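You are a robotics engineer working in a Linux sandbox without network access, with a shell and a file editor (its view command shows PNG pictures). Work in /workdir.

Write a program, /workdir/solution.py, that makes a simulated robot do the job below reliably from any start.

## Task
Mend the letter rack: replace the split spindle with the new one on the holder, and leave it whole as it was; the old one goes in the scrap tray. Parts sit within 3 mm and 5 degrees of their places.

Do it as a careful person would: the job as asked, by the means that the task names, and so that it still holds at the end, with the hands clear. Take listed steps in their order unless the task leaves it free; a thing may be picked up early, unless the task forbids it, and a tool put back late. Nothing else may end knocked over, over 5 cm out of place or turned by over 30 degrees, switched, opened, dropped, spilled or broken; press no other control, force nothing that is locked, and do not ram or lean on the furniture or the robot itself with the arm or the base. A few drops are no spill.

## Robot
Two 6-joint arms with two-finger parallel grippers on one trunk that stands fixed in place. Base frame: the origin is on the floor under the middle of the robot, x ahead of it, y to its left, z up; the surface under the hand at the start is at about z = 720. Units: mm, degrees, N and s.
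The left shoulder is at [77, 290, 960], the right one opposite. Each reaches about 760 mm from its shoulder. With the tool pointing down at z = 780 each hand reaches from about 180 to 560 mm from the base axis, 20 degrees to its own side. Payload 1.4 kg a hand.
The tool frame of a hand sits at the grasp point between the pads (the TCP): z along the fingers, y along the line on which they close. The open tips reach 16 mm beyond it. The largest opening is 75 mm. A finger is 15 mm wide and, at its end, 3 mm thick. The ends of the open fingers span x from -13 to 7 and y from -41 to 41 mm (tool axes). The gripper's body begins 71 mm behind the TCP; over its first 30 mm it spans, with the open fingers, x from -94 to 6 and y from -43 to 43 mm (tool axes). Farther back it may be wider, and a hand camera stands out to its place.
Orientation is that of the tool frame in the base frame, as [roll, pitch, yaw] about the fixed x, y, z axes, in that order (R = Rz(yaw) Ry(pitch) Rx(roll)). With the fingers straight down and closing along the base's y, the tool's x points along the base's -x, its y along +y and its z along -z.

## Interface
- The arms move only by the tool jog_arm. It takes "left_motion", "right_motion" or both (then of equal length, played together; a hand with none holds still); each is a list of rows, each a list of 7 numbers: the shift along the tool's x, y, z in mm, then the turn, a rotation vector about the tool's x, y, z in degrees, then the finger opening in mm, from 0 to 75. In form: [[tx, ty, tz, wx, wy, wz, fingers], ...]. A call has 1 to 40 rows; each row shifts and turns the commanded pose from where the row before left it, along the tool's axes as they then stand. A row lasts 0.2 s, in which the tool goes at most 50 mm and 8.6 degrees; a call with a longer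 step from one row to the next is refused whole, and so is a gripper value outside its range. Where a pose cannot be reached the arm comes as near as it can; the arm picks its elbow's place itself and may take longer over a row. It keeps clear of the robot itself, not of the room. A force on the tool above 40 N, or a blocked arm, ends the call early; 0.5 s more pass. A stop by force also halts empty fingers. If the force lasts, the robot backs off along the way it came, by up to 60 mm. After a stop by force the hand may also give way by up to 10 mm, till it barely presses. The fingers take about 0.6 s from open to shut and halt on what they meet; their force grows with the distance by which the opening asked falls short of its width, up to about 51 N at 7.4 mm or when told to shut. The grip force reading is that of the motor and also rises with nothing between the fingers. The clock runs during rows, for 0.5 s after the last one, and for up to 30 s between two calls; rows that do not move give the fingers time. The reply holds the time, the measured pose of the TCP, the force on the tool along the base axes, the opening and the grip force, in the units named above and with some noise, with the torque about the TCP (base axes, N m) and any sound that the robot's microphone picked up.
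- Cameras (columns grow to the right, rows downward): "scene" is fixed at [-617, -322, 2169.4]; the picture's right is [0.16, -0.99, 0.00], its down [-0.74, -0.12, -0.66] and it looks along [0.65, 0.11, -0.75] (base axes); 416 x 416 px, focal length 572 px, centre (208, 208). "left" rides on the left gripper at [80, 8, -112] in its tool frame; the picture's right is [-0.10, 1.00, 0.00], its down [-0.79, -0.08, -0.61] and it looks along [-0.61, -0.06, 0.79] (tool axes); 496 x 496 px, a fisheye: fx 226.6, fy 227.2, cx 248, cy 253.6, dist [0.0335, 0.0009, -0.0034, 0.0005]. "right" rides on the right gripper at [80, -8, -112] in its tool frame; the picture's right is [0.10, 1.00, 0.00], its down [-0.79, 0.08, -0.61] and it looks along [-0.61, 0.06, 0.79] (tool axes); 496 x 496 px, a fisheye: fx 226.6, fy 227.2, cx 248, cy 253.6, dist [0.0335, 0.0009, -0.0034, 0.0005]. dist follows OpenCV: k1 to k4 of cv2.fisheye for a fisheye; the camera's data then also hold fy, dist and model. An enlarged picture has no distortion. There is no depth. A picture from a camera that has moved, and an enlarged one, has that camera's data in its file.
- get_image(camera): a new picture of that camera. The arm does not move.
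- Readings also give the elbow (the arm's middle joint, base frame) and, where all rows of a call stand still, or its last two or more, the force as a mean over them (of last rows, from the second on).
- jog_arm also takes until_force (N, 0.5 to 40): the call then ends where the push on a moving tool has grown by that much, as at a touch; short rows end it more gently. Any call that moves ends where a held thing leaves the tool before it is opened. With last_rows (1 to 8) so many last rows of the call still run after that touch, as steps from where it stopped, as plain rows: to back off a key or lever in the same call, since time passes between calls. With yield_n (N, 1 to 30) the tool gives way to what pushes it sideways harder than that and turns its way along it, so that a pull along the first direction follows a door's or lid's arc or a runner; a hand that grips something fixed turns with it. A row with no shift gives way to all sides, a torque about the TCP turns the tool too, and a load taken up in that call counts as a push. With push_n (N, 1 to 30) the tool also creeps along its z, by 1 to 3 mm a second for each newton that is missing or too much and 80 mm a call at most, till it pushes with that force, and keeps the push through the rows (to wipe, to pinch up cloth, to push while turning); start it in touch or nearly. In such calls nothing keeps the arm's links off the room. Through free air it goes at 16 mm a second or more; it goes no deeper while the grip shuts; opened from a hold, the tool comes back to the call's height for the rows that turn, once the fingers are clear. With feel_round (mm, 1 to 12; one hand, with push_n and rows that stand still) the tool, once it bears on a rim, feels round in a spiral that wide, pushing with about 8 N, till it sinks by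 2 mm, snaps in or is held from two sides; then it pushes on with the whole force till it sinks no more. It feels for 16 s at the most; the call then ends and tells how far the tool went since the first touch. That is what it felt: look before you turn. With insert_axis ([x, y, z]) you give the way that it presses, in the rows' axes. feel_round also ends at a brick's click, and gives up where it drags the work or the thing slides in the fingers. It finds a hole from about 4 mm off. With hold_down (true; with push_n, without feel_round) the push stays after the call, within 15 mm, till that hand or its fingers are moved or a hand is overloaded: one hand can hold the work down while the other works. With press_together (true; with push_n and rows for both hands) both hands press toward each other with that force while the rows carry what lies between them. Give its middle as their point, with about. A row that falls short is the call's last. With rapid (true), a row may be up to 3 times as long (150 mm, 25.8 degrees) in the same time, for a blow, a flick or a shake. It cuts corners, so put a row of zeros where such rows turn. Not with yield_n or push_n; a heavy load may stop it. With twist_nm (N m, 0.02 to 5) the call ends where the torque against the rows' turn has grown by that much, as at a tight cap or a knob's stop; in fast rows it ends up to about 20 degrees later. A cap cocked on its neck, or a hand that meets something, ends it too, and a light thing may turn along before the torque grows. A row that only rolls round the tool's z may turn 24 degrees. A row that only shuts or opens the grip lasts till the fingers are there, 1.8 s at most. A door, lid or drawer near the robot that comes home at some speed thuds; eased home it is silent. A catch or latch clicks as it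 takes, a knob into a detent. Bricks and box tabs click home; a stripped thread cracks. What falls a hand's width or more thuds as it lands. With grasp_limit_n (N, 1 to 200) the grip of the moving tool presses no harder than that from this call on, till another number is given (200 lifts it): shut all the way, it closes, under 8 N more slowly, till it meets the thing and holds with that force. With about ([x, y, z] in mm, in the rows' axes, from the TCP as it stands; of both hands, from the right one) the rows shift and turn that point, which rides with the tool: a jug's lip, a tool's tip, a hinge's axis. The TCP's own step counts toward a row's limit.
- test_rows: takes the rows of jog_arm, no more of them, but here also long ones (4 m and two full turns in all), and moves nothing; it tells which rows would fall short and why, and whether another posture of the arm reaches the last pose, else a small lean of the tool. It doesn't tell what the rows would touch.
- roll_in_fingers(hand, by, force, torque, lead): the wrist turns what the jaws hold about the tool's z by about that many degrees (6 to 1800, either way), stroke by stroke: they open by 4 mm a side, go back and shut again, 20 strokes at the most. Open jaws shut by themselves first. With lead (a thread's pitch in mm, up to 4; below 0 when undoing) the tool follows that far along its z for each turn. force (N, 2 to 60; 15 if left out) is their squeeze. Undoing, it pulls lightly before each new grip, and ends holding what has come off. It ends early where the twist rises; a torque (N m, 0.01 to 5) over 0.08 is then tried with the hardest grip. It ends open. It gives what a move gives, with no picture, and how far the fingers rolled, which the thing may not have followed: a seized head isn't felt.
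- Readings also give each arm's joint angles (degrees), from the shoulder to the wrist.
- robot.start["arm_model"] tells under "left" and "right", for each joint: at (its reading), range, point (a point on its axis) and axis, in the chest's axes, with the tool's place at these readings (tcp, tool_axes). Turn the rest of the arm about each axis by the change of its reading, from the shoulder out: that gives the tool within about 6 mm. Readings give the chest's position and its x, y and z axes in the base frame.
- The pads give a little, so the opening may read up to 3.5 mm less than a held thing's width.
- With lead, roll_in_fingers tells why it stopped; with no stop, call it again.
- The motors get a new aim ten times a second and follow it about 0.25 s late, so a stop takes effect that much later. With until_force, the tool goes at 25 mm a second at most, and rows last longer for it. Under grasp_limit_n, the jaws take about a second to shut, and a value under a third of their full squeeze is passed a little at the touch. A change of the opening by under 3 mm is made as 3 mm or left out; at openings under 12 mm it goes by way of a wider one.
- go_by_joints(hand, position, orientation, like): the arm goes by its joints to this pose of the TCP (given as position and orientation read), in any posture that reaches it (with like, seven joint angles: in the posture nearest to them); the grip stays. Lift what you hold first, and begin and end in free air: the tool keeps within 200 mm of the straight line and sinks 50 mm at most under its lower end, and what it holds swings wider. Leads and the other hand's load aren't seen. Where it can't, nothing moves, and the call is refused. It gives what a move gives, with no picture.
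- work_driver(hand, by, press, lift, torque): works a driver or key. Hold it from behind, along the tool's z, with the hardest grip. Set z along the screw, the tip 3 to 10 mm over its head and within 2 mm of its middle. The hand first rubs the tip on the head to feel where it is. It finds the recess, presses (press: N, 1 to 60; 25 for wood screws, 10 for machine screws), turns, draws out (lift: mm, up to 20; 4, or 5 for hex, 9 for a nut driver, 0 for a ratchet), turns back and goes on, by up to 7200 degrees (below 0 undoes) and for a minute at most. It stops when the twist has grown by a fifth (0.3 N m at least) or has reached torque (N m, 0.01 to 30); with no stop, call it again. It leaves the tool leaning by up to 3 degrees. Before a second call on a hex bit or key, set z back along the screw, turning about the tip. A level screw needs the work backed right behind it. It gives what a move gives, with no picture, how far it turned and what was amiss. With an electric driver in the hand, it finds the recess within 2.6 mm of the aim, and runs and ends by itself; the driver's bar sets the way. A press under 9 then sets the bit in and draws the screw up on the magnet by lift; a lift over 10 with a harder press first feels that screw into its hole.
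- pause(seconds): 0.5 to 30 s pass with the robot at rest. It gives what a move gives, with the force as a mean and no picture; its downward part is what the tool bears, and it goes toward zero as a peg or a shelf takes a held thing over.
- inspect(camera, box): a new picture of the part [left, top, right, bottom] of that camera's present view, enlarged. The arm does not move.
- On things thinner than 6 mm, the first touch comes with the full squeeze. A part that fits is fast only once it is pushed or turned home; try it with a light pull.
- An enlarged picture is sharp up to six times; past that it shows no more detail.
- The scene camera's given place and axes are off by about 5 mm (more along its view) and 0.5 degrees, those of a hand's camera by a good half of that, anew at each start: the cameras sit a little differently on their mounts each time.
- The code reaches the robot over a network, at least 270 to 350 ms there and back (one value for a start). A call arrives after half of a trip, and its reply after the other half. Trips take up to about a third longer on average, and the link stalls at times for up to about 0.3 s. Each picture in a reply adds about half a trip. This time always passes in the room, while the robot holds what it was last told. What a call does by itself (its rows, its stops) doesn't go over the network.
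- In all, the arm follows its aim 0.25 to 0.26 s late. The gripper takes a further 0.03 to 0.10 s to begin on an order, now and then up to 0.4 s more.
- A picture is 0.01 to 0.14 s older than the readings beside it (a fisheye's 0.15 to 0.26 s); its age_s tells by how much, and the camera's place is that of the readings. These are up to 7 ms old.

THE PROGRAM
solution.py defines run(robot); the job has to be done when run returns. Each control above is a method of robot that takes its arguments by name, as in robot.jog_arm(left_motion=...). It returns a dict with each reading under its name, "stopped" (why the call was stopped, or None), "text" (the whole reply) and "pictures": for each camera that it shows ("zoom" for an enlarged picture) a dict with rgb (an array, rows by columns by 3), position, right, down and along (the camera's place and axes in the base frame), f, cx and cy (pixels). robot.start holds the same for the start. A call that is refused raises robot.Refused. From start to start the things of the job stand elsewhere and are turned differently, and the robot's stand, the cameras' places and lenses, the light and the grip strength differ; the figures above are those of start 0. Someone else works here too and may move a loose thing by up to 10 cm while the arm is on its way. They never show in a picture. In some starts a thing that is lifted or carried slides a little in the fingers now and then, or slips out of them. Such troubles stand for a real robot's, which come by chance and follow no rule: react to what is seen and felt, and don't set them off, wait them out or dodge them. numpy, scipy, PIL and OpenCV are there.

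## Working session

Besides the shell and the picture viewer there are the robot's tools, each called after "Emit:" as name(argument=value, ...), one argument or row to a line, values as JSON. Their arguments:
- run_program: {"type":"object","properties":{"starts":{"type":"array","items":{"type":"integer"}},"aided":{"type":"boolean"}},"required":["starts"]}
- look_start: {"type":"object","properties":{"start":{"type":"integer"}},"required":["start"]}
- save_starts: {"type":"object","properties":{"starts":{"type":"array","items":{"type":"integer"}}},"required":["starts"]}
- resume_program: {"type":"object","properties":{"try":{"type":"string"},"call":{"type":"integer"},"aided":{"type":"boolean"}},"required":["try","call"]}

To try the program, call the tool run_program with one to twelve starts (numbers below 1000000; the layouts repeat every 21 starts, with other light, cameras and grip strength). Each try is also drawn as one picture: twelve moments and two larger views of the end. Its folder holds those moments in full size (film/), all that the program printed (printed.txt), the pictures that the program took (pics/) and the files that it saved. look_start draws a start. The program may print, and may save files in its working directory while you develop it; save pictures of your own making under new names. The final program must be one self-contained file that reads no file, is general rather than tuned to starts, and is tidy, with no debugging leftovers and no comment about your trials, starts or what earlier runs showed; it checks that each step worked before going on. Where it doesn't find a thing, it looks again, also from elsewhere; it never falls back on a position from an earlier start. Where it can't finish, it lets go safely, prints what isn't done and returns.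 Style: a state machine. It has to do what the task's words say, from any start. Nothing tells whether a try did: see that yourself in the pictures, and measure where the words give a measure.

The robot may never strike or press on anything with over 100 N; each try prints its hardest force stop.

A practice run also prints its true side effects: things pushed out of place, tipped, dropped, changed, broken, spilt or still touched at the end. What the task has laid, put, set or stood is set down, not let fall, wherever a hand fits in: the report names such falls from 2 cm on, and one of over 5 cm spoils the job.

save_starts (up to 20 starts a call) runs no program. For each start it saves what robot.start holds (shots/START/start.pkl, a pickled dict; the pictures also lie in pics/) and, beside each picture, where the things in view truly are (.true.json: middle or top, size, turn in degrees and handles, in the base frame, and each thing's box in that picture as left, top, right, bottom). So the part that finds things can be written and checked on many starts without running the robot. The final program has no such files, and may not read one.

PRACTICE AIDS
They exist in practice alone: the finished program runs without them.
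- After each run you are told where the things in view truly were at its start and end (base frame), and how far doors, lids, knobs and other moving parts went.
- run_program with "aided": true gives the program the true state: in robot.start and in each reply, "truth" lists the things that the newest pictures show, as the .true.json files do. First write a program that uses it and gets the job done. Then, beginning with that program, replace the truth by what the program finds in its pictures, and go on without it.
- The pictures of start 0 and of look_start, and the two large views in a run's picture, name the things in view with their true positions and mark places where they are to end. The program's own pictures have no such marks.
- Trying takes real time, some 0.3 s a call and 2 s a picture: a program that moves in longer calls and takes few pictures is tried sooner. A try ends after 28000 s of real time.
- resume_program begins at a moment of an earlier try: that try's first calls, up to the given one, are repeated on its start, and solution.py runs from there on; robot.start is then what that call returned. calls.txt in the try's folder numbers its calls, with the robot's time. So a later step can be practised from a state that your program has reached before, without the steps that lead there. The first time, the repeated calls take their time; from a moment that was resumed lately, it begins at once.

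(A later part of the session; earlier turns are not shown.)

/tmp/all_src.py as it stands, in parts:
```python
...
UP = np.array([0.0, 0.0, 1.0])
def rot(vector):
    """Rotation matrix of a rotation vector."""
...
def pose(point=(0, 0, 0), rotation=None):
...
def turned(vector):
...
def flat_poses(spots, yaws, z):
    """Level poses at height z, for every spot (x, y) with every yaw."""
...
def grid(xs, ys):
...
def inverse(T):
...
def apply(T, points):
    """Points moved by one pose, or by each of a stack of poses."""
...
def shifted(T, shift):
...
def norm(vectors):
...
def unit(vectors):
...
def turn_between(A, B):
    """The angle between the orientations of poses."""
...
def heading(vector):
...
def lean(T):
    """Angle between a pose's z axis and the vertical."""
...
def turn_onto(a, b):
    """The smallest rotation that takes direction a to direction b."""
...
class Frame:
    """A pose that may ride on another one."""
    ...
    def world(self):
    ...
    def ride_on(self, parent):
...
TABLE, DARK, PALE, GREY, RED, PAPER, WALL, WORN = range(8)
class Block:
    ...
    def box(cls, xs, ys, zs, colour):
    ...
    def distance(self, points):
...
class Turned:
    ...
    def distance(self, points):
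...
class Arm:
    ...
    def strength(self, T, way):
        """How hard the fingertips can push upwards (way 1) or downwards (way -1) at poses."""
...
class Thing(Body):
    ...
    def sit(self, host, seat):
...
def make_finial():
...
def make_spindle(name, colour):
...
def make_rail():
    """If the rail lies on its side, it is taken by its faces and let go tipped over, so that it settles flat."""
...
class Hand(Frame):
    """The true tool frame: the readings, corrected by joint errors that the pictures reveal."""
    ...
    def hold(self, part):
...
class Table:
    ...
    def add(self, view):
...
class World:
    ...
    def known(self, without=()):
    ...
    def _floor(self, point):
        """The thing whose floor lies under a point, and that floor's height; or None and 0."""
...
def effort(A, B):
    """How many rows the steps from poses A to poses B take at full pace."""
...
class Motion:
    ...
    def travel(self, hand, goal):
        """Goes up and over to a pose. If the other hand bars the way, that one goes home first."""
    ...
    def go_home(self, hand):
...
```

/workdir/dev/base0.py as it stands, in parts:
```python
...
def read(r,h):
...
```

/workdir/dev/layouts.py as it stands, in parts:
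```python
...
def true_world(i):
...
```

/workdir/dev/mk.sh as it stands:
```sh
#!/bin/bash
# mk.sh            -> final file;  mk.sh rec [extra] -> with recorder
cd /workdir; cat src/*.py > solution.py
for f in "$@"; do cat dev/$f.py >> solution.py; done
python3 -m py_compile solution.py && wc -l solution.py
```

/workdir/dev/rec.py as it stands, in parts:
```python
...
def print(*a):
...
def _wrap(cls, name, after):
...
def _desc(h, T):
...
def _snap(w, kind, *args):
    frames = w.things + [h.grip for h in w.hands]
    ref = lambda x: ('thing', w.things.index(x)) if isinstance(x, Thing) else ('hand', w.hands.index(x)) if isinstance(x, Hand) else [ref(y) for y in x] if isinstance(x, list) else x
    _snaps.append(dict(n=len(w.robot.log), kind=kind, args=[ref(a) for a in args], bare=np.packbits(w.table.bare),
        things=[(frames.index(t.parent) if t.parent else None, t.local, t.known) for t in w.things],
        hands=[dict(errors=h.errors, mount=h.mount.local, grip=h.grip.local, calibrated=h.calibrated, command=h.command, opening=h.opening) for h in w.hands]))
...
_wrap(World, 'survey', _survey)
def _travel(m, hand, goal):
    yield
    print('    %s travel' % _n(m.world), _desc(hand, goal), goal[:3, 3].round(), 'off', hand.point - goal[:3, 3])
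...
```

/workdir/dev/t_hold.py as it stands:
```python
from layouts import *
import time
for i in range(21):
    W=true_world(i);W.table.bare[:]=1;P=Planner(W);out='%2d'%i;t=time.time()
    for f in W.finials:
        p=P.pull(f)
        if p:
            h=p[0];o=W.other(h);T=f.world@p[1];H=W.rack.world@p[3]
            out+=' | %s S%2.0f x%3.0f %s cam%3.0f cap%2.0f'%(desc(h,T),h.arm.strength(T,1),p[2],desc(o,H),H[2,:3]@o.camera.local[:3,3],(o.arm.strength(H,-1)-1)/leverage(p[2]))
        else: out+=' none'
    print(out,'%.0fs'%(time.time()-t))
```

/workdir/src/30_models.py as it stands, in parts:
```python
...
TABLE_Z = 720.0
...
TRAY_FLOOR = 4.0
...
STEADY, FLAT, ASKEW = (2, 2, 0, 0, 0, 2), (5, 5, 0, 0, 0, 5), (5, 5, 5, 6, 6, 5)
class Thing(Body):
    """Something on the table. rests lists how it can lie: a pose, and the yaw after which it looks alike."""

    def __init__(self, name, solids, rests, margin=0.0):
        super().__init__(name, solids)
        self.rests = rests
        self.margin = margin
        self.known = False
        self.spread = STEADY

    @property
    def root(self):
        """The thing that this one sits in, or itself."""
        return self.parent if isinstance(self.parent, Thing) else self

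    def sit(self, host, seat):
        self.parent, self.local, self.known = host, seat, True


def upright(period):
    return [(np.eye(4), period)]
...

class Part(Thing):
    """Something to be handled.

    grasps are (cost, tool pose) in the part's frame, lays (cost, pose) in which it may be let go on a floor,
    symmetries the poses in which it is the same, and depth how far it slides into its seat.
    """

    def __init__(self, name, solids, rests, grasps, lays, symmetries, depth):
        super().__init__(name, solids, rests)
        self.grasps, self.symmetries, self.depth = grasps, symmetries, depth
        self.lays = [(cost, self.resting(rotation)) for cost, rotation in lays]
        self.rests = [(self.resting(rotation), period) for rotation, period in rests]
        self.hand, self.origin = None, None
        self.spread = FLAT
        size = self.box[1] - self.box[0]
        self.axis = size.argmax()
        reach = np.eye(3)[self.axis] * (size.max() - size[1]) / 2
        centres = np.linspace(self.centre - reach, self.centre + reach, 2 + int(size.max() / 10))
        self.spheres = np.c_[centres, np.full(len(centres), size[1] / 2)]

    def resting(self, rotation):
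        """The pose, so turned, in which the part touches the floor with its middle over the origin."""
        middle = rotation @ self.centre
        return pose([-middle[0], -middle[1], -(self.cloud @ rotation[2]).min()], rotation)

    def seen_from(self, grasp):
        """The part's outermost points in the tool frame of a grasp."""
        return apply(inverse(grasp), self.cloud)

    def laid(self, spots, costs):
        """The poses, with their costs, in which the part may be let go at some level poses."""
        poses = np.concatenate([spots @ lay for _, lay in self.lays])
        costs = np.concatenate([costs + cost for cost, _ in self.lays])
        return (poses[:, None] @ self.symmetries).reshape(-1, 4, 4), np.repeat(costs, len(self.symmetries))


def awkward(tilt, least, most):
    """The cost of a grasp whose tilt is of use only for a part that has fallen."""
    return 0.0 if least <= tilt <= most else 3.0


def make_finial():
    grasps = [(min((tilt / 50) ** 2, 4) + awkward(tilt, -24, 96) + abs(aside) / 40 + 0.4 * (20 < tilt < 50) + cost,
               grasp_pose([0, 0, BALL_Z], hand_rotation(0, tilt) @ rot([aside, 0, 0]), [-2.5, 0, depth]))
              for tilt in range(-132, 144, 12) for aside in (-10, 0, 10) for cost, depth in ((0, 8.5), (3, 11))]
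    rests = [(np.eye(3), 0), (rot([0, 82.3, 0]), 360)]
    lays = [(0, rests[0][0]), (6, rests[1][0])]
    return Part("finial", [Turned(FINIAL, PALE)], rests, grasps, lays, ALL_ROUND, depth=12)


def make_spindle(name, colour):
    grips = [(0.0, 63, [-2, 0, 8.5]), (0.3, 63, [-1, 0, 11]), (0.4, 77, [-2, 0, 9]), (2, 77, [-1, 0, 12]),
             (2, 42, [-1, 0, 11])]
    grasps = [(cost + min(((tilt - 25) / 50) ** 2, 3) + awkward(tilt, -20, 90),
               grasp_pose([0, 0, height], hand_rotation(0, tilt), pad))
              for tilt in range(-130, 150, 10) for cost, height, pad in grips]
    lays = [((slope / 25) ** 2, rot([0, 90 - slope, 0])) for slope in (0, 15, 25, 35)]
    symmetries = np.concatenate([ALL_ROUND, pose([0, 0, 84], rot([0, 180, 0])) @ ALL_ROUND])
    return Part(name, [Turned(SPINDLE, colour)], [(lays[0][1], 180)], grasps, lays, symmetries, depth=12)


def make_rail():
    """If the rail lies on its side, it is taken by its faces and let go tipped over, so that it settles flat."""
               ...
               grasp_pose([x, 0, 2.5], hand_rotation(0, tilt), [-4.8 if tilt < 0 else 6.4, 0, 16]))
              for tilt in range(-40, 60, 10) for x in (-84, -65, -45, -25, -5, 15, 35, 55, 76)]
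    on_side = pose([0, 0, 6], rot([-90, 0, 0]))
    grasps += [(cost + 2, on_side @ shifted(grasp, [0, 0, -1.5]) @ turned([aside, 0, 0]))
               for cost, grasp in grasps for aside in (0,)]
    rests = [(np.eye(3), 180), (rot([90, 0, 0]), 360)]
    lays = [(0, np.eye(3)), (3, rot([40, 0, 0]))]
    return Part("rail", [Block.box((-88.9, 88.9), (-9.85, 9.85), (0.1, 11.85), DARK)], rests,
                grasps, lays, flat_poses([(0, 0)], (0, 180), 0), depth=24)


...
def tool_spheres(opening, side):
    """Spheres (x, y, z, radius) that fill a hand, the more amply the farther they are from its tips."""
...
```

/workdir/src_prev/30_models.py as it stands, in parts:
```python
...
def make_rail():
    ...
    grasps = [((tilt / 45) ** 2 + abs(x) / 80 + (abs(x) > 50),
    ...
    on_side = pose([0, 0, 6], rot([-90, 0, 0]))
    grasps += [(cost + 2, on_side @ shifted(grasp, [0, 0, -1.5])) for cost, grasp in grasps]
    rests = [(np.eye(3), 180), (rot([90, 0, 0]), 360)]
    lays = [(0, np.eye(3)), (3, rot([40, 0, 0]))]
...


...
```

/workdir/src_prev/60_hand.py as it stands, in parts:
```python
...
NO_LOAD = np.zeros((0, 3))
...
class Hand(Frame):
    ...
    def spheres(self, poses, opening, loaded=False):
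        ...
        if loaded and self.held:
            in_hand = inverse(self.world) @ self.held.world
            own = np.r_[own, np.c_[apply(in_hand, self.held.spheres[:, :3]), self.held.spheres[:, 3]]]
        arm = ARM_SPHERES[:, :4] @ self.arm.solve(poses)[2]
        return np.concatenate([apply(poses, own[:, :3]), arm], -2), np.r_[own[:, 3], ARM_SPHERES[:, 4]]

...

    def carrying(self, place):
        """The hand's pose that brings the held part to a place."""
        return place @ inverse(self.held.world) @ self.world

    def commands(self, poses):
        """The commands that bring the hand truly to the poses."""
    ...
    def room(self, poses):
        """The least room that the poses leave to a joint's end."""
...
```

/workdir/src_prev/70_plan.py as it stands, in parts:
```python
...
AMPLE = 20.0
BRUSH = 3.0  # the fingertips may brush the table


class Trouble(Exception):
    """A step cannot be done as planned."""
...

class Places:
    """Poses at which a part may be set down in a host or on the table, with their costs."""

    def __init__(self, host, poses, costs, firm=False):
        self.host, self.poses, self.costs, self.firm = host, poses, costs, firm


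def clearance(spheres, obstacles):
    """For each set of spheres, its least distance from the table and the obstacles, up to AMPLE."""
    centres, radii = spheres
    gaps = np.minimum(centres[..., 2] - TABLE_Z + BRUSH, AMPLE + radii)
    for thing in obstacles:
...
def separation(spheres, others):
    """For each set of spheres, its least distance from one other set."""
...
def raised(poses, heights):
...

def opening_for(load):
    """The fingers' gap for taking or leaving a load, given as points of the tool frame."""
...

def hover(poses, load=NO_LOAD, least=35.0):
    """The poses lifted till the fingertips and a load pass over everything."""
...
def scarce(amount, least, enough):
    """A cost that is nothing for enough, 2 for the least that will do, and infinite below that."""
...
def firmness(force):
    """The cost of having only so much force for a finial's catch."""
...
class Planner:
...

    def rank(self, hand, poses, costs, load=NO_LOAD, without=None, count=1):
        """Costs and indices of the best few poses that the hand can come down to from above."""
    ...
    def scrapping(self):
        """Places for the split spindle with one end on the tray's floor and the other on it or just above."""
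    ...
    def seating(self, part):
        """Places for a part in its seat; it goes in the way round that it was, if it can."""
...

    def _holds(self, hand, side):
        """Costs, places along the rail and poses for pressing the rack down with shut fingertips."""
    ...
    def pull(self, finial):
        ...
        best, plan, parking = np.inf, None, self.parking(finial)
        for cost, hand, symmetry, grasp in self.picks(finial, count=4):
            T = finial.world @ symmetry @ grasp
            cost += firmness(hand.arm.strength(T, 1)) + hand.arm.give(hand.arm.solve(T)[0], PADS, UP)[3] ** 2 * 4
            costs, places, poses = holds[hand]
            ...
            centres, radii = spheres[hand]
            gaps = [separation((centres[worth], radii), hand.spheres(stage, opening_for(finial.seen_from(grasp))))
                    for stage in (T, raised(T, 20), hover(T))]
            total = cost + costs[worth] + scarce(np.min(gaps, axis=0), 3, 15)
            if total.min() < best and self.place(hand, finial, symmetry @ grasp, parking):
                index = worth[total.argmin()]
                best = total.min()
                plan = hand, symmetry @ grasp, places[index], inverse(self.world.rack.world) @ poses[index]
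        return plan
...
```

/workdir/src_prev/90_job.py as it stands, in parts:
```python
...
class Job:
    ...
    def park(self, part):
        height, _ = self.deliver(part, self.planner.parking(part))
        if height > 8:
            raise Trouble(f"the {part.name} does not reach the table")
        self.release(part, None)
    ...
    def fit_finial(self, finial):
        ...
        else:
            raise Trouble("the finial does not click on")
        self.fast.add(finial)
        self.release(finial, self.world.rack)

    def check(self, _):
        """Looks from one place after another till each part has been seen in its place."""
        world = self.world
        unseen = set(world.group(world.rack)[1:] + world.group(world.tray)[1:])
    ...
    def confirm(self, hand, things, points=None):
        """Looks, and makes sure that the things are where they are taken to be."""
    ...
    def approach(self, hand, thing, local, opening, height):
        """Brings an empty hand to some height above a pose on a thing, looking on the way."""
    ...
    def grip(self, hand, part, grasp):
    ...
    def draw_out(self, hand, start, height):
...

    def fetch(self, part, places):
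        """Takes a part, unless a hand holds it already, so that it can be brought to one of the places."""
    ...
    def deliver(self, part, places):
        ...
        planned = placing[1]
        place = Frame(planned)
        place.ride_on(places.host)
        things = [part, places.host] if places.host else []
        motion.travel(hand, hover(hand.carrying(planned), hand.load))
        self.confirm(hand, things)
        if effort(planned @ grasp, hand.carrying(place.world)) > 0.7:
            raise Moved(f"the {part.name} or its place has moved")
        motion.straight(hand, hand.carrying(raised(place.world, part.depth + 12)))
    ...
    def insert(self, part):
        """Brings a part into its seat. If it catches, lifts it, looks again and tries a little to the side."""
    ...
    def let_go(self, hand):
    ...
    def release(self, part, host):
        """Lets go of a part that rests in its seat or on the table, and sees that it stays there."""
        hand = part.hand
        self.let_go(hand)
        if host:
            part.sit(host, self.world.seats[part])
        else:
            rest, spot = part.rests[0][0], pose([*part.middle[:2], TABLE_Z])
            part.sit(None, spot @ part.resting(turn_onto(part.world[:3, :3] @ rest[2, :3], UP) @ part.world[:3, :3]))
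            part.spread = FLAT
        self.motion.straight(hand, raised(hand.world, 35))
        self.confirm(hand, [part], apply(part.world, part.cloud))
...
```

```bash
cd /workdir; python3 - <<'EOF'
def sub(p,old,new,n=1):
    s=open(p).read();assert s.count(old)==n,(p,old,s.count(old));open(p,'w').write(s.replace(old,new))
def between(p,a,b,new):
    s=open(p).read();i=s.index(a);j=s.index(b,i);open(p,'w').write(s[:i]+new+s[j:])
m='src/30_models.py'
between(m,'class Part(Thing):','def awkward','''class Part(Thing):
    """Something to be handled.

    grasps are (cost, tool pose) in the part's frame, lays (cost, rotation) in which it may be let go on a floor,
    symmetries the poses in which it is the same, and depth how far it slides into its seat.
    """

    def __init__(self, name, solids, rests, grasps, lays, symmetries, depth):
        super().__init__(name, solids, [])
        self.grasps, self.symmetries, self.depth = grasps, symmetries, depth
        self.rests = [(self.resting(rotation), period) for rotation, period in rests]
        self.lays = np.array([self.resting(rotation) for _, rotation in lays])
        self.lay_costs = np.array([cost for cost, _ in lays], float)
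        self.hand, self.origin = None, None
        self.spread = FLAT
        size = self.box[1] - self.box[0]
        self.axis = size.argmax()
        reach = np.eye(3)[self.axis] * (size.max() - size[1]) / 2
        centres = np.linspace(self.centre - reach, self.centre + reach, 2 + int(size.max() / 10))
        self.spheres = np.c_[centres, np.full(len(centres), size[1] / 2)]

    def resting(self, rotation):
        """The pose, so turned, in which the part touches the floor with its middle over the origin."""
        middle = rotation @ self.centre
        return pose([-middle[0], -middle[1], -(self.cloud @ rotation[2]).min()], rotation)

    def settled(self, T):
        """The pose in which the part comes to rest on the table when it is let go in a pose."""
        ups = np.concatenate([(rest @ self.symmetries)[:, 2, :3] for rest, _ in self.rests]) @ T[:3, :3].T
        rotation = turn_onto(ups[ups[:, 2].argmax()], UP) @ T[:3, :3]
        return pose([*apply(T, self.centre)[:2], TABLE_Z]) @ self.resting(rotation)

    def laid(self, spots):
        """The poses, and their costs, in which the part may be let go at some level poses."""
        return (spots[:, None] @ self.lays).reshape(-1, 4, 4), np.tile(self.lay_costs, len(spots))

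    def seen_from(self, grasp):
        """The part's outermost points in the tool frame of a grasp."""
        return apply(inverse(grasp), self.cloud)

    def opening(self, grasp):
        """The fingers' gap for taking or leaving the part; a narrow one if it has fallen and may lie hemmed in."""
        return round(np.ptp(self.seen_from(grasp)[:, 1]) + (8 if self.spread == ASKEW else 15))


def every_way(cost, rotation, period=360):
    """Lays that differ only in yaw."""
    return [(cost, rot([0, 0, yaw]) @ rotation) for yaw in range(0, period, 30)]


''')
sub(m,'''    lays = [(0, rests[0][0]), (6, rests[1][0])]
''','''    lays = [(0, np.eye(3))] + every_way(6, rests[1][0])
''')
sub(m,'''    lays = [((slope / 25) ** 2, rot([0, 90 - slope, 0])) for slope in (0, 15, 25, 35)]
''','''    lays = [lay for slope in (0, 15, 25, 35) for lay in every_way((slope / 25) ** 2, rot([0, 90 - slope, 0]))]
''')
sub(m,'''    grasps += [(cost + 2, on_side @ shifted(grasp, [0, 0, -1.5]) @ turned([aside, 0, 0]))
               for cost, grasp in grasps for aside in (0,)]
''','''    grasps += [(cost + 2, on_side @ shifted(grasp, [0, 0, -1.5])) for cost, grasp in grasps]
''')
sub(m,'''    lays = [(0, np.eye(3)), (3, rot([40, 0, 0]))]
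''','''    lays = every_way(0, np.eye(3), 180) + every_way(3, rot([40, 0, 0]))
''')

h='src/60_hand.py'
sub(h,'''    @property
    def load(self):
        """The outermost points of the held part, in the tool frame."""
        return self.held.seen_from(inverse(self.held.world) @ self.world) if self.held else NO_LOAD
''','''    @property
    def grasp(self):
        """The hand's pose in the frame of the held part."""
        return inverse(self.held.world) @ self.world

    @property
    def load(self):
        """The outermost points of the held part, in the tool frame."""
        return self.held.seen_from(self.grasp) if self.held else NO_LOAD
''')
sub(h,'''            in_hand = inverse(self.world) @ self.held.world
            own = np.r_[own, np.c_[apply(in_hand, self.held.spheres[:, :3]), self.held.spheres[:, 3]]]
''','''            own = np.r_[own, np.c_[apply(inverse(self.grasp), self.held.spheres[:, :3]), self.held.spheres[:, 3]]]
''')
sub(h,'''    def carrying(self, place):
        """The hand's pose that brings the held part to a place."""
        return place @ inverse(self.held.world) @ self.world

''','')

p='src/70_plan.py'
between(p,'class Places:','def clearance','''class Places:
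    """Poses at which a part may be set down in a host or on the table, every way round, with their costs."""

    def __init__(self, part, host, poses, costs):
        self.host = host
        self.poses = (poses[:, None] @ part.symmetries).reshape(-1, 4, 4)
        self.costs = np.repeat(costs, len(part.symmetries)).astype(float)


''')
between(p,'def opening_for(load):','def hover','')
between(p,'    def rank(self','    def _holds','''    def rank(self, hand, poses, costs, part=None, grasp=None, count=1, other_at=None):
        """Costs and indices of the best few poses that the hand can come down to from above, to take or leave
        a part. The other hand is taken to be at home, or at other_at."""
        load, opening = (part.seen_from(grasp), part.opening(grasp)) if part else (NO_LOAD, 0)
        tool = tool_spheres(opening, hand.arm.side)
        costs = costs + self.doubt * self.rng.random(len(poses))
        costs += scarce(poses[:, 2, :3] @ hand.camera.local[:3, 3], -120, 40)
        for cost_of in (lambda T: scarce((T[:, 2, :3] @ tool[:, :3].T - tool[:, 3]).min(1) + T[:, 2, 3] - FLOOR, 1, 4) / 4,
                        lambda T: scarce(hand.room(T), 5, 15), lambda T: scarce(hand.room(hover(T, load)), 3, 8)):
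            order = np.flatnonzero(np.isfinite(costs))
            costs[order] += cost_of(poses[order])
        order = np.argsort(costs)[:min(np.isfinite(costs).sum(), 3000)]
        obstacles, other, found = self.world.obstacles(part), self.world.other(hand), []
        beside = other.spheres(other.home if other_at is None else other_at, other.gap)
        for begin in range(0, len(order), 50):
            batch = order[begin:begin + 50]
            if len(found) == count and costs[batch[0]] > found[-1][0]:
                break
            stages = np.array([poses[batch], raised(poses[batch], 15), hover(poses[batch], load)])
            spheres = hand.spheres(stages, opening)
            gaps = clearance(spheres, obstacles)
            total = costs[batch] + scarce(gaps[0], 1, 4) / 4 + scarce(gaps[1:].min(0), 1, 6) / 2
            total += scarce(separation((spheres[0][::2], spheres[1]), beside).min(0), 8, 30)
            found = sorted(found + [item for item in zip(total, batch) if np.isfinite(item[0])])[:count]
        return found

    def place(self, hand, part, grasp, places, other_at=None):
        """The cost and the pose of the best of a part's places; or None."""
        poses = places.poses @ grasp
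        costs = places.costs + scarce(-np.abs(poses[:, 2, 1]), -0.85, -0.5)
        if places.host and part in self.world.finials:
            costs += np.minimum(firmness(hand.arm.strength(poses, -1)), 8)
        found = self.rank(hand, poses, costs, part, grasp, other_at=other_at)
        return (found[0][0], places.poses[found[0][1]]) if found else None

    def set_down(self, hand, places):
        """The best of some places for the held part, as the hands stand now; or None."""
        placing = self.place(hand, hand.held, hand.grasp, places, self.world.other(hand).world)
        return placing and placing[1]

    def parking(self, part):
        """Places for a part on the bare table, away from its edges and other things, best before the rack."""
        poses, costs = part.laid(flat_poses(grid(range(200, 700, 25), range(-500, 501, 25)), [0], TABLE_Z))
        points = apply(poses, part.spheres[:, :3])
        apart = np.min([thing.distance(points).min(-1) - thing.margin for thing in self.world.known([part])], 0)
        costs += scarce(self.world.table.room(points).min(-1), 25, 70) + scarce(apart, 30, 80)
        away = (points.mean(1) - part.middle) * [1, 1, 0]
        costs += norm(away) / 300 + 0.5 * (1 + unit(away) @ self.world.rack.world[:3, 1])
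        best = np.argsort(costs)[:min(np.isfinite(costs).sum(), 100000 // len(part.symmetries))]
        places = Places(part, None, poses[best], costs[best])
        places.costs += turn_between(places.poses, part.world) / 120
        return places

    def destination(self, part):
        """The places at which a part is to end: the split spindle in the tray, with at least one end on its
        floor; any other part in its seat, the way round that it was if it can."""
        tray, rack = self.world.tray, self.world.rack
        if part is self.world.split:
            spots = tray.world @ flat_poses(grid((-22, 0, 22), (-8, 8)), (0, 15), TRAY_FLOOR)
            return Places(part, tray, *part.laid(spots))
        places = Places(part, rack, (rack.world @ self.world.seats[part])[None], [0])
        places.costs += 3 * (part.symmetries[:, part.axis, part.axis] < 0)
        return places

    def stopover(self, hand):
        """Where to park the held part so that it can be taken on from there, or else anywhere; or None."""
        part = hand.held
        places, goal = self.parking(part), self.destination(part)
        ends = np.outer([-60, 60], np.eye(3)[part.axis]) + part.centre
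        first = T = self.set_down(hand, places)
        for _ in range(20):
            if T is None or self.carry(part, part.settled(T), goal):
                break
            places.costs[norm(apply(places.poses, ends) - apply(T, ends)).max(-1) < 70] = np.inf
            T = self.set_down(hand, places)
        return first if T is None else T

    def picks(self, part, T, count=1):
        """(cost, hand, grasp) for the ways to take a part that lies in a pose, the best first."""
        options = []
        for hand, (cost, grasp) in itertools.product(self.hands, part.grasps):
            found = self.rank(hand, T @ part.symmetries @ grasp, cost, part, grasp, count)
            options += [(total, hand, part.symmetries[index] @ grasp) for total, index in found]
        return sorted(options, key=lambda option: option[0])

    def carry(self, part, T, places):
        """The best hand and grasp for bringing a part from a pose to one of some places; or None."""
        best, plan = np.inf, None
        for cost, hand, grasp in self.picks(part, T):
            if cost + places.costs.min(initial=np.inf) >= best:
                break
            placing = self.place(hand, part, grasp, places)
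            if placing and cost + placing[0] < best:
                best, plan = cost + placing[0], (hand, grasp)
        return plan

    def transfer(self, part):
        """The hand and grasp for bringing a part to its destination, or else to a stopover; or None."""
        return self.carry(part, part.world, self.destination(part)) or self.carry(part, part.world, self.parking(part))

''')
sub(p,'''BRUSH = 3.0  # the fingertips may brush the table
''','''FLOOR = TABLE_Z - 3  # the fingertips may brush the table
''')
sub(p,'centres[..., 2] - TABLE_Z + BRUSH','centres[..., 2] - FLOOR')
sub(p,'''        for cost, hand, symmetry, grasp in self.picks(finial, count=4):
            T = finial.world @ symmetry @ grasp
''','''        for cost, hand, grasp in self.picks(finial, finial.world, count=4):
            T = finial.world @ grasp
''')
sub(p,'opening_for(finial.seen_from(grasp))','finial.opening(grasp)')
sub(p,'self.place(hand, finial, symmetry @ grasp, parking)','self.place(hand, finial, grasp, parking)')
sub(p,'plan = hand, symmetry @ grasp, places','plan = hand, grasp, places')
EOF
grep -n "opening_for\|carrying\|seating\|scrapping\|\.laid\|BRUSH" src/*.py
```

```text
src/70_plan.py:128:        poses, costs = part.laid(flat_poses(grid(range(200, 700, 25), range(-500, 501, 25)), [0], TABLE_Z))
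src/70_plan.py:145:            return Places(part, tray, *part.laid(spots))
src/90_job.py:103:        self.approach(hand, finial, grasp, opening_for(finial.seen_from(grasp)), 22)
src/90_job.py:120:        self.fetch(rail, self.planner.seating(rail))
src/90_job.py:130:        places = self.planner.scrapping()
src/90_job.py:266:        self.approach(hand, part, grasp, opening_for(part.seen_from(grasp)), 22)
src/90_job.py:286:        motion.travel(hand, hover(hand.carrying(planned), hand.load))
src/90_job.py:288:        if effort(planned @ grasp, hand.carrying(place.world)) > 0.7:
src/90_job.py:290:        motion.straight(hand, hand.carrying(raised(place.world, part.depth + 12)))
src/90_job.py:298:        hand = self.fetch(part, self.planner.seating(part))
src/90_job.py:299:        height, place = self.deliver(part, self.planner.seating(part))
src/90_job.py:316:        opening, part = opening_for(hand.load), hand.let_go()
```

```bash
cd /workdir; python3 - <<'EOF'
def sub(p,old,new,n=1):
    s=open(p).read();assert s.count(old)==n,(p,old,s.count(old));open(p,'w').write(s.replace(old,new))
def between(p,a,b,new):
    s=open(p).read();i=s.index(a);j=s.index(b,i);open(p,'w').write(s[:i]+new+s[j:])
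p='src/70_plan.py'
between(p,'        for cost_of in (lambda','        order = np.argsort(costs)[:min(np.isfinite(costs).sum(), 3000)]','''        costs[(poses[:, 2] @ np.c_[tool[:, :3], np.ones(len(tool))].T - tool[:, 3]).min(1) < FLOOR] = np.inf
        order = np.flatnonzero(np.isfinite(costs))
        costs[order] += scarce(hand.room(poses[order]), 5, 15) + scarce(hand.room(hover(poses[order], load)), 3, 8)
''')
j='src/90_job.py'
sub(j,'opening_for(finial.seen_from(grasp))','finial.opening(grasp)')
sub(j,'opening_for(part.seen_from(grasp))','part.opening(grasp)')
sub(j,'self.fetch(rail, self.planner.seating(rail))','self.fetch(rail)')
sub(j,'''        height, _ = self.deliver(part, self.planner.parking(part))
        if height > 8:
''','''        planned = self.planner.stopover(part.hand)
        if planned is None:
            raise Trouble(f"there is no place to set the {part.name} down")
        if self.deliver(part, None, planned)[0] > 8:
''')
sub(j,'''        places = self.planner.scrapping()
        hand = self.fetch(split, places)
        if self.deliver(split, places)[0] > 8:
''','''        hand = self.fetch(split)
        if self.bring(split)[0] > 8:
''')
sub(j,'''                break
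        else:
            raise Trouble("the finial does not click on")
        self.fast.add(finial)
        self.release(finial, self.world.rack)
''','''                self.fast.add(finial)
                break
        self.release(finial, self.world.rack)
        if finial not in self.fast:
            raise Trouble("the finial does not click on")
''')
between(j,'    def fetch(self','        place = Frame(planned)','''    def fetch(self, part):
        """Takes a part, unless a hand holds it already, so that it can be brought to its destination."""
        if part.hand:
            return part.hand
        plan = self.planner.transfer(part)
        if plan is None:
            raise Trouble(f"no hand can take the {part.name}")
        hand, grasp = plan
        self.motion.go_home(self.world.other(hand))
        self.approach(hand, part, grasp, part.opening(grasp), 22)
        host, start = part.parent, part.world
        self.grip(hand, part, grasp)
        self.draw_out(hand, start, part.depth + 6 if host else 6)
        self.confirm(hand, [host] if host else [], apply(part.world, part.cloud))
        return hand

    def bring(self, part):
        """Delivers the held part to its destination, or parks it to be taken in another way."""
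        places = self.planner.destination(part)
        planned = self.planner.set_down(part.hand, places)
        if planned is None:
            self.park(part)
            raise Trouble(f"the {part.name} cannot be brought to its place as it is held")
        return self.deliver(part, places.host, planned)

    def deliver(self, part, host, planned):
        """Brings the held part down on a place in a host or on the table. Returns its height, and the place."""
        hand, motion = part.hand, self.motion
        goal = planned @ hand.grasp
''')
sub(j,'''        place.ride_on(places.host)
        things = [part, places.host] if places.host else []
        motion.travel(hand, hover(hand.carrying(planned), hand.load))
        self.confirm(hand, things)
        if effort(planned @ grasp, hand.carrying(place.world)) > 0.7:
''','''        place.ride_on(host)
        things = [part, host] if host else []
        motion.travel(hand, hover(goal, hand.load))
        self.confirm(hand, things)
        if effort(goal, place.world @ hand.grasp) > 0.7:
''')
sub(j,'hand.carrying(raised(place.world, part.depth + 12))','raised(place.world, part.depth + 12) @ hand.grasp')
sub(j,'''        hand = self.fetch(part, self.planner.seating(part))
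        height, place = self.deliver(part, self.planner.seating(part))
''','''        hand = self.fetch(part)
        height, place = self.bring(part)
''')
sub(j,'''        opening, part = opening_for(hand.load), hand.let_go()
''','''        opening, part = hand.held.opening(hand.grasp), hand.let_go()
''')
sub(j,'''        hand = part.hand
        self.let_go(hand)
        if host:
            part.sit(host, self.world.seats[part])
        else:
            rest, spot = part.rests[0][0], pose([*part.middle[:2], TABLE_Z])
            part.sit(None, spot @ part.resting(turn_onto(part.world[:3, :3] @ rest[2, :3], UP) @ part.world[:3, :3]))
            part.spread = FLAT
''','''        hand, part.spread = part.hand, FLAT
        self.let_go(hand).sit(host, self.world.seats[part] if host else part.settled(part.world))
''')
EOF
cd dev; cat > /tmp/t.py <<'EOF'
import sys;sys.path.insert(0,'/workdir/dev')
from layouts import *
for part in (make_finial(),make_spindle('s',PALE),make_rail()):
    for sp in (FLAT,ASKEW):
        part.spread=sp;bad=[]
        for c,g in part.grasps:
            t=tool_spheres(part.opening(g),1);d=(part.distance(apply(g,t[:,:3]))-t[:,3]).min()
            if d<1:bad.append((round(d,1),g[:3,3].round(),round(180-lean(g))))
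        print(part.name,len(part.grasps),len(bad),bad[:12])
EOF
python3 /tmp/t.py; cat > t_fall.py <<'EOF'
"plan feasibility for parts lying at random places near the rack"
from layouts import *
import time
rng=np.random.default_rng(int(sys.argv[2]));kind=sys.argv[1];tally={}
for i in range(21):
  for rep in range(2):
    W=true_world(i);W.table.bare[:]=1;P=Planner(W)
    for h in W.hands:h.local=h.home;h.gap=0
    for k,f in enumerate(W.finials):f.sit(None,pose([200,-500+40*k,720]))
    if kind!='finial':W.rail.sit(None,pose([200,500,720]))
    if kind=='new':W.split.sit(None,pose([200,400,720]))
    part=dict(finial=W.finials[0],new=W.new,split=W.split,rail=W.rail,side=W.rail)[kind]
    rest=part.rests[-1 if kind!='rail' else 0][0]
    while True:
        p=apply(W.rack.world,[rng.uniform(-170,170),rng.uniform(-120,130),0]);T=pose(p,rot([0,0,rng.uniform(0,360)]))@rest
        T=shifted(T,UP*W._floor(p)[1]);pts=apply(T,part.spheres[:,:3])
        if min(t.distance(pts).min() for t in W.known([part]))>min(part.spheres[0,3],5.8)-.5:break
    part.sit(None,T);part.spread=ASKEW;t=time.time();res='';T0=T
    for step in range(3):
        plan=P.transfer(part)
        if not plan:res+='nopick';break
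        h,g=plan;h.local=raised(part.world@g,6);part.local=raised(part.local,6);h.hold(part)
        if P.set_down(h,P.destination(part)) is not None:res+='direct';break
        T=P.stopover(h)
        if T is None:res+='stuck';break
        res+='park,';h.let_go().sit(None,part.settled(T));part.spread=FLAT;h.local=h.home
    tally[res]=tally.get(res,0)+1
    if res not in('direct','park,direct') or time.time()-t>20:print(i,res,p[:2].round(),'in rack',apply(inverse(W.rack.world),p)[:2].round(),'yaw',round(heading((inverse(W.rack.world)@T0)[:3,part.axis])),'%.0fs'%(time.time()-t))
print(kind,tally)
EOF
for k in finial new; do (time python3 t_fall.py $k 0) > /tmp/f_$k.txt 2>&1 & done; wait; cat /tmp/f_finial.txt /tmp/f_new.txt
```

```text
finial 138 0 []
finial 138 0 []
s 140 0 []
s 140 0 []
rail 180 14 [(np.float64(-9.9), array([-77.,   0.,  18.]), 40), (np.float64(-9.9), array([-58.,   0.,  18.]), 40), (np.float64(-9.9), array([-38.,   0.,  18.]), 40), (np.float64(-9.9), array([-18.,   0.,  18.]), 40), (np.float64(-5.6), array([ 2.,  0., 18.]), 40), (np.float64(-5.1), array([47.,  0., 18.]), 50), (np.float64(-5.1), array([68.,  0., 18.]), 50), (np.float64(-9.4), array([-77.,  16.,   6.]), 90), (np.float64(-9.4), array([-58.,  16.,   6.]), 90), (np.float64(-9.4), array([-38.,  16.,   6.]), 90), (np.float64(-9.4), array([-18.,  16.,   6.]), 90), (np.float64(-5.6), array([ 2., 16.,  6.]), 90)]
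rail 180 14 [(np.float64(-9.9), array([-77.,   0.,  18.]), 40), (np.float64(-9.9), array([-58.,   0.,  18.]), 40), (np.float64(-9.9), array([-38.,   0.,  18.]), 40), (np.float64(-9.9), array([-18.,   0.,  18.]), 40), (np.float64(-5.6), array([ 2.,  0., 18.]), 40), (np.float64(-5.1), array([47.,  0., 18.]), 50), (np.float64(-5.1), array([68.,  0., 18.]), 50), (np.float64(-9.4), array([-77.,  16.,   6.]), 90), (np.float64(-9.4), array([-58.,  16.,   6.]), 90), (np.float64(-9.4), array([-38.,  16.,   6.]), 90), (np.float64(-9.4), array([-18.,  16.,   6.]), 90), (np.float64(-5.6), array([ 2., 16.,  6.]), 90)]
0 nopick [245. -34.] in rack [ 47. -53.] yaw 117 1s
2 nopick [321.  10.] in rack [-68. -14.] yaw 57 1s
3 nopick [441. -54.] in rack [ 39. -24.] yaw 77 1s
4 nopick [499. -42.] in rack [ -5. 102.] yaw 24 1s
5 nopick [472. -70.] in rack [-48.  23.] yaw -33 1s
6 nopick [610. 149.] in rack [-89.  99.] yaw 107 0s
10 nopick [532.  44.] in rack [-20. 119.] yaw -97 1s
10 nopick [449.  39.] in rack [-25.  35.] yaw 81 1s
14 nopick [470. -75.] in rack [13. -9.] yaw 48 1s
17 nopick [523. 194.] in rack [-53. -12.] yaw 109 1s
18 nopick [515. 244.] in rack [-72.  27.] yaw -63 1s
19 nopick [544.  55.] in rack [105.  20.] yaw 100 1s
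19 nopick [405. 110.] in rack [-30.  85.] yaw -138 1s
20 nopick [565. 114.] in rack [32. 92.] yaw 150 0s
finial {'nopick': 14, 'direct': 21, 'park,direct': 7}

real	0m46.841s
user	0m43.538s
sys	0m1.279s
0 nopick [245. -34.] in rack [ 47. -53.] yaw 117 1s
4 nopick [499. -42.] in rack [ -5. 102.] yaw 24 1s
4 nopick [411. -63.] in rack [-48.  23.] yaw 164 2s
8 park,park,direct [534.  52.] in rack [-102.  116.] yaw -110 6s
18 nopick [602. 162.] in rack [ -4. 124.] yaw 17 1s
19 nopick [569.  45.] in rack [130.   8.] yaw 120 1s
new {'nopick': 5, 'park,direct': 3, 'direct': 33, 'park,park,direct': 1}

real	0m49.405s
user	0m39.369s
sys	0m1.315s
```

```bash
cd /workdir; python3 - <<'EOF'
p='src/30_models.py';s=open(p).read()
old="for tilt in range(-40, 60, 10) for x in (-84, -65, -45, -25, -5, 15, 35, 55, 76)]"
assert old in s
s=s.replace(old,"for tilt in range(-30, 60, 10) for x in (-84, -65, -45, -25, -5, 15, 35, 55, 76) if x + tilt < 100]")
open(p,'w').write(s)
EOF
cat > dev/x_drop.py <<'EOF'


# ---- dev: artificial drops, by opening the fingers for a moment while a part is carried
DROP = dict(rng=None, due={}, count=0)
DROP_P = {'finial': 0.22, 'rail': 0.3, 'split spindle': 0.2, 'new spindle': 0.3}
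DROP_MOST = 2
_old_hold = Hand.hold
def _hold(hand, part):
    _old_hold(hand, part)
    if DROP['rng'] is None: DROP['rng'] = np.random.default_rng(int(abs(hand.read[:3, 3]).sum() * 1000) % 99991)
    rng = DROP['rng']; DROP['due'].pop(hand, None)
    if DROP['count'] < DROP_MOST and rng.random() < DROP_P.get(part.name, 0):
        DROP['due'][hand] = dict(z=hand.read[2, 3] + 50, rows=int(rng.uniform(5, 15)), armed=False)
Hand.hold = _hold
_old_rows = Hand.rows
def _rows(hand, commands):
    rows = _old_rows(hand, commands); d = DROP['due'].get(hand)
    if d and hand.held:
        for k, c in enumerate(commands):
            d['armed'] |= c[2, 3] > d['z']
            d['rows'] -= d['armed']
            if d['rows'] <= 0:
                rows += [[0, 0, 0, 0, 0, 0, 0.0] for _ in range(min(40, k + 8) - len(rows))]
                if len(rows) < k + 8: break
                for r in rows[k:k + 3]: r[6] = hand.gap + 10
                print('  trouble: (injected drop of the %s at %s, in rack %s)' % (hand.held.name, (c @ inverse(hand.grasp))[:3, 3].round(), apply(inverse(DROP['world'].rack.world), (c @ inverse(hand.grasp))[:3, 3]).round()))
                DROP['count'] += 1; del DROP['due'][hand]
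                break
        else: d['rows'] -= 4 * d['armed']
    return rows
Hand.rows = _rows
_old_init = World.__init__
def _init(w, robot):
    _old_init(w, robot); DROP['world'] = w
World.__init__ = _init
EOF
python3 - <<'EOF'
p='/workdir/dev/rec.py';s=open(p).read()
s=s.replace('''    frames = w.things + [h.grip for h in w.hands]
    ref = lambda x: ('thing', w.things.index(x))''','''    if not hasattr(w, '_all'): w._all = list(w.things)
    frames = w._all + [h.grip for h in w.hands]
    ref = lambda x: ('thing', w._all.index(x))''')
s=s.replace("t.local, t.known) for t in w.things],","t.local, t.known) for t in w._all], spreads=[t.spread for t in w._all],")
s=s.replace('''def _travel(m, hand, goal):''','''def _transfer(p, part):
    r = yield
    print('    transfer', part.name, r and (_desc(r[0], part.world @ r[1]), 'grasp', r[1][:3, 3], round(180 - lean(r[1]))))
_wrap(Planner, 'transfer', _transfer)
def _travel(m, hand, goal):''')
open(p,'w').write(s)
EOF
cat dev/rl.py; cd dev; (time python3 t_hold.py) 2>&1 | tail -30
```

```text
from lib import *
from pv import picmap
import types
def rundir(start,run='*'): return sorted(glob.glob(f'/workdir/runs/{run}_start{start}'))[-1]
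class Replay:
    "serves logged pictures; a close-up that was not taken is cut from the last wide picture"
    def __init__(s,start,run='*'):
        d=rundir(start,run);s.start,s.L,s.snaps=pickle.load(open(d+'/log.pkl','rb'));s.M=picmap(d);s.n=0;s.Refused=KeyError;s.wide={};s.fake=0;s.views=[]
        s.W=World(s)
    def reply(s,n):
        r=dict(s.L[n-1][2]);r['pictures']={c:{**p,'rgb':cv2.imread(s.M[n])[:,:,::-1].copy()} for c,p in r['pictures'].items()};return r
    def get_image(s,camera):
        n=next(k for k in range(s.n+1,len(s.L)+1) if s.L[k-1][0]=='get_image' and s.L[k-1][1]['camera']==camera)
        s.wide[camera]=n;return s.reply(n)
    def inspect(s,camera,box):
        n=s.wide[camera];best=None
        for k in range(n+1,len(s.L)+1):
            if s.L[k-1][0] not in('get_image','inspect'):break
            if s.L[k-1][0]=='inspect' and s.L[k-1][1]['camera']==camera:
                e=np.abs(np.array(s.L[k-1][1]['box'])-box).max()
                if e<0.2*(box[2]-box[0]) and (not best or e<best[0]):best=(e,k)
        if best:return s.reply(best[1])
        s.fake+=1;r=s.reply(n);p=r['pictures'][camera];v=View(p,Frame(picture_pose(p)));N=496
        c=v.rays(np.array([[(box[0]+box[2])/2,(box[1]+box[3])/2]],float))[0];R=turn_onto(v.camera.world[:3,2],c)@v.camera.world[:3,:3]
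        f=N/2/np.tan((box[2]-box[0])/2/p['f']);g=grid(range(N),range(N))[:,::-1]
        px=v.pixels(v.camera.point+np.c_[(g-N/2+.5)/f,np.ones(len(g))]@R.T*100).reshape(N,N,2).astype(np.float32)
        z=dict(position=p['position'],right=p['right'],down=p['down'],along=p['along'],f=f,cx=N/2,cy=N/2)
        # same axes as the wide picture, shifted centre
        A=v.camera.world[:3,:3];cc=A.T@c;cc=cc[:2]/cc[2];f2=f*(A.T@c)[2]**1.5;z.update(f=f2,cx=N/2-cc[0]*f2,cy=N/2-cc[1]*f2)
        px=v.pixels(v.camera.point+np.c_[(g+.5-[z['cx'],z['cy']])/f2,np.ones(len(g))]@A.T*100).reshape(N,N,2).astype(np.float32)
        z['rgb']=cv2.remap(p['rgb'],px[...,0],px[...,1],cv2.INTER_CUBIC);r['pictures']={'zoom':z};return r
    def restore(s,sn):
        W=s.W;s.n=sn['n'];frames=W.things+[h.grip for h in W.hands]
        for h,d in zip(W.hands,sn['hands']):
            h.errors,h.mount.local,h.grip.local,h.calibrated,h.command,h.opening=[d[k] for k in('errors','mount','grip','calibrated','command','opening')];h.held=None
            k=next((k for k in range(s.n,0,-1) if h.name+'_position' in s.L[k-1][2]),0);h.take(s.L[k-1][2] if k else s.start)
        for k in range(1,s.n+1):
            if s.L[k-1][0]=='get_image':s.wide[s.L[k-1][1]['camera']]=k
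        for t,(p,l,k) in zip(W.things,sn['things']):
            t.parent=None if p is None else frames[p];t.local=l;t.known=k;t.hand=None
            if p is not None and p>=len(W.things):t.hand=W.hands[p-len(W.things)];t.hand.held=t
        W.table.bare=np.unpackbits(sn['bare'])[:W.table.bare.size].reshape(W.table.bare.shape)
        de=lambda a:(W.things if a[0]=='thing' else W.hands)[a[1]] if isinstance(a,tuple) and isinstance(a[0],str) else [de(b) for b in a] if isinstance(a,list) else a
        return [de(a) for a in sn['args']]
    def at(s,n,kind=None):
        "restores the last snapshot taken before call n"
        return s.restore([x for x in s.snaps if x['n']<n and (not kind or x['kind']==kind)][-1])
    def last_view(s,hand):
        return View(s.reply(s.wide[hand.name])['pictures'][hand.name],hand.camera)
def shares(W,f): return ' '.join('%s %d/%d'%(t.name[:3],*f.support(t)) for t in W.things if f.support(t)[1]>3)
 0 | l t26 az-109 q6  73 room 44 S34 x 18 r t22 az 105 q6  27 room 34 cam100 cap22 | r t12 az 123 q6  88 room 30 S34 x 18 l t22 az -90 q6  43 room 40 cam100 cap22 8s
 1 | r t37 az  51 q6 -21 room 18 S34 x 18 l t70 az  -0 q6  25 room 11 cam-37 cap18 | r t16 az  74 q6 -23 room 28 S34 x 56 l t70 az -90 q6  63 room 13 cam 31 cap29 3s
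 2 | l t24 az-122 q6  87 room 31 S34 x 18 r t22 az  90 q6  34 room 34 cam100 cap22 | r t12 az -17 q6  46 room 29 S34 x 56 l t70 az   0 q6 -53 room 29 cam 45 cap29 6s
 3 | l t12 az-108 q6  94 room 24 S34 x 18 r t22 az  90 q6  31 room 16 cam100 cap22 | r t12 az 102 q6  96 room 22 S34 x 56 l t46 az -75 q6  54 room 30 cam 71 cap29 4s
 4 | l t 0 az   0 q6 101 room 17 S34 x 18 r t34 az  90 q6  17 room 35 cam 88 cap22 | r t12 az -18 q6  35 room 28 S34 x 56 l t70 az   0 q6 -54 room 15 cam 46 cap29 4s
 5 | r t24 az 104 q6  92 room 16 S34 x 18 l t34 az -90 q6  33 room 19 cam 88 cap22 | l t16 az-111 q6  62 room 28 S34 x 18 r t34 az 105 q6  12 room 21 cam 88 cap22 5s
 6 | l t24 az -86 q6 103 room 15 S34 x 56 r t46 az  75 q6  56 room 16 cam 72 cap29 | r t24 az  94 q6 107 room 11 S34 x 56 l t34 az -60 q6  58 room 25 cam 88 cap29 3s
 7 | l t12 az -91 q6 106 room 12 S34 x 56 r t46 az  75 q6  53 room 23 cam 71 cap29 | r t12 az 104 q6  97 room 16 S34 x 56 l t46 az -60 q6  65 room 34 cam 73 cap28 3s
 8 | l t24 az-104 q6  92 room 26 S34 x 56 r t34 az  75 q6  55 room 32 cam 88 cap29 | r t12 az 121 q6  89 room 29 S34 x 18 l t22 az -90 q6  35 room 32 cam100 cap22 6s
 9 | l t24 az-112 q6  90 room 28 S34 x 18 r t22 az  60 q6  23 room 31 cam 80 cap22 | r t 0 az   0 q6  92 room 26 S34 x 56 l t46 az -75 q6  56 room 36 cam 72 cap29 5s
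10 | l t24 az-113 q6  83 room 32 S34 x 18 r t22 az  60 q6  24 room 27 cam 80 cap22 | r t24 az  97 q6 103 room 15 S34 x 56 l t46 az -75 q6  55 room 38 cam 72 cap29 5s
11 | l t24 az-120 q6 102 room 13 S34 x 18 r t34 az  90 q6  10 room 30 cam 87 cap22 | r t 0 az   0 q6 -99 room 16 S34 x 18 l t70 az   0 q6 -13 room 18 cam-10 cap22 4s
12 | l t24 az-101 q6  97 room 21 S34 x 56 r t34 az  75 q6  57 room 36 cam 87 cap29 | r t12 az 109 q6 102 room 16 S34 x 18 l t22 az-105 q6  22 room 30 cam101 cap22 6s
13 | l t12 az-115 q6  86 room 30 S34 x 18 r t22 az  90 q6  34 room 20 cam100 cap22 | r t12 az 110 q6  92 room 26 S34 x 18 l t22 az-105 q6  17 room 14 cam101 cap22 4s
14 | l t12 az-118 q6  89 room 16 S34 x 18 r t22 az  90 q6  24 room 17 cam100 cap22 | r t 0 az   0 q6  89 room 20 S34 x 56 l t46 az -75 q6  57 room 21 cam 72 cap29 3s
15 | r t24 az  89 q6 105 room 13 S34 x 18 l t34 az -75 q6  48 room 15 cam 88 cap22 | l t12 az-121 q6  90 room 20 S34 x 18 r t34 az  90 q6  24 room 21 cam 88 cap22 3s
16 | r t10 az -14 q6 -38 room 17 S34 x 56 l t70 az  15 q6 -35 room 21 cam 45 cap25 | r t12 az  91 q6  93 room 25 S34 x 56 l t46 az -75 q6  64 room 18 cam 72 cap29 3s
17 | l t 0 az   0 q6  95 room 14 S34 x 18 r t70 az  -0 q6 -15 room 10 cam-10 cap22 | r t26 az  96 q6  97 room 14 S34 x 18 l t22 az -60 q6   3 room 25 cam 80 cap22 2s
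18 | l t12 az -98 q6  78 room 25 S34 x 18 r t58 az  15 q6 -60 room 12 cam 66 cap22 | l t10 az  22 q6 -36 room 22 S34 x 56 r t70 az   0 q6 -57 room 23 cam 45 cap29 2s
19 | r t12 az 124 q6  93 room 25 S34 x 18 l t58 az -90 q6 -11 room 35 cam  6 cap22 | l t24 az-101 q6  98 room 14 S34 x 18 r t58 az  -0 q6  -9 room 36 cam 16 cap22 5s
20 | l t24 az -83 q6  92 room 26 S34 x 56 r t58 az  75 q6  26 room 13 cam  6 cap23 | l t10 az  22 q6 -35 room 19 S34 x 56 r t70 az   0 q6 -57 room 26 cam 46 cap29 3s

real	1m31.738s
user	1m44.152s
sys	0m5.199s
```

```bash
cd /workdir; bash dev/mk.sh rec x_drop
```

```text
2166 solution.py
```

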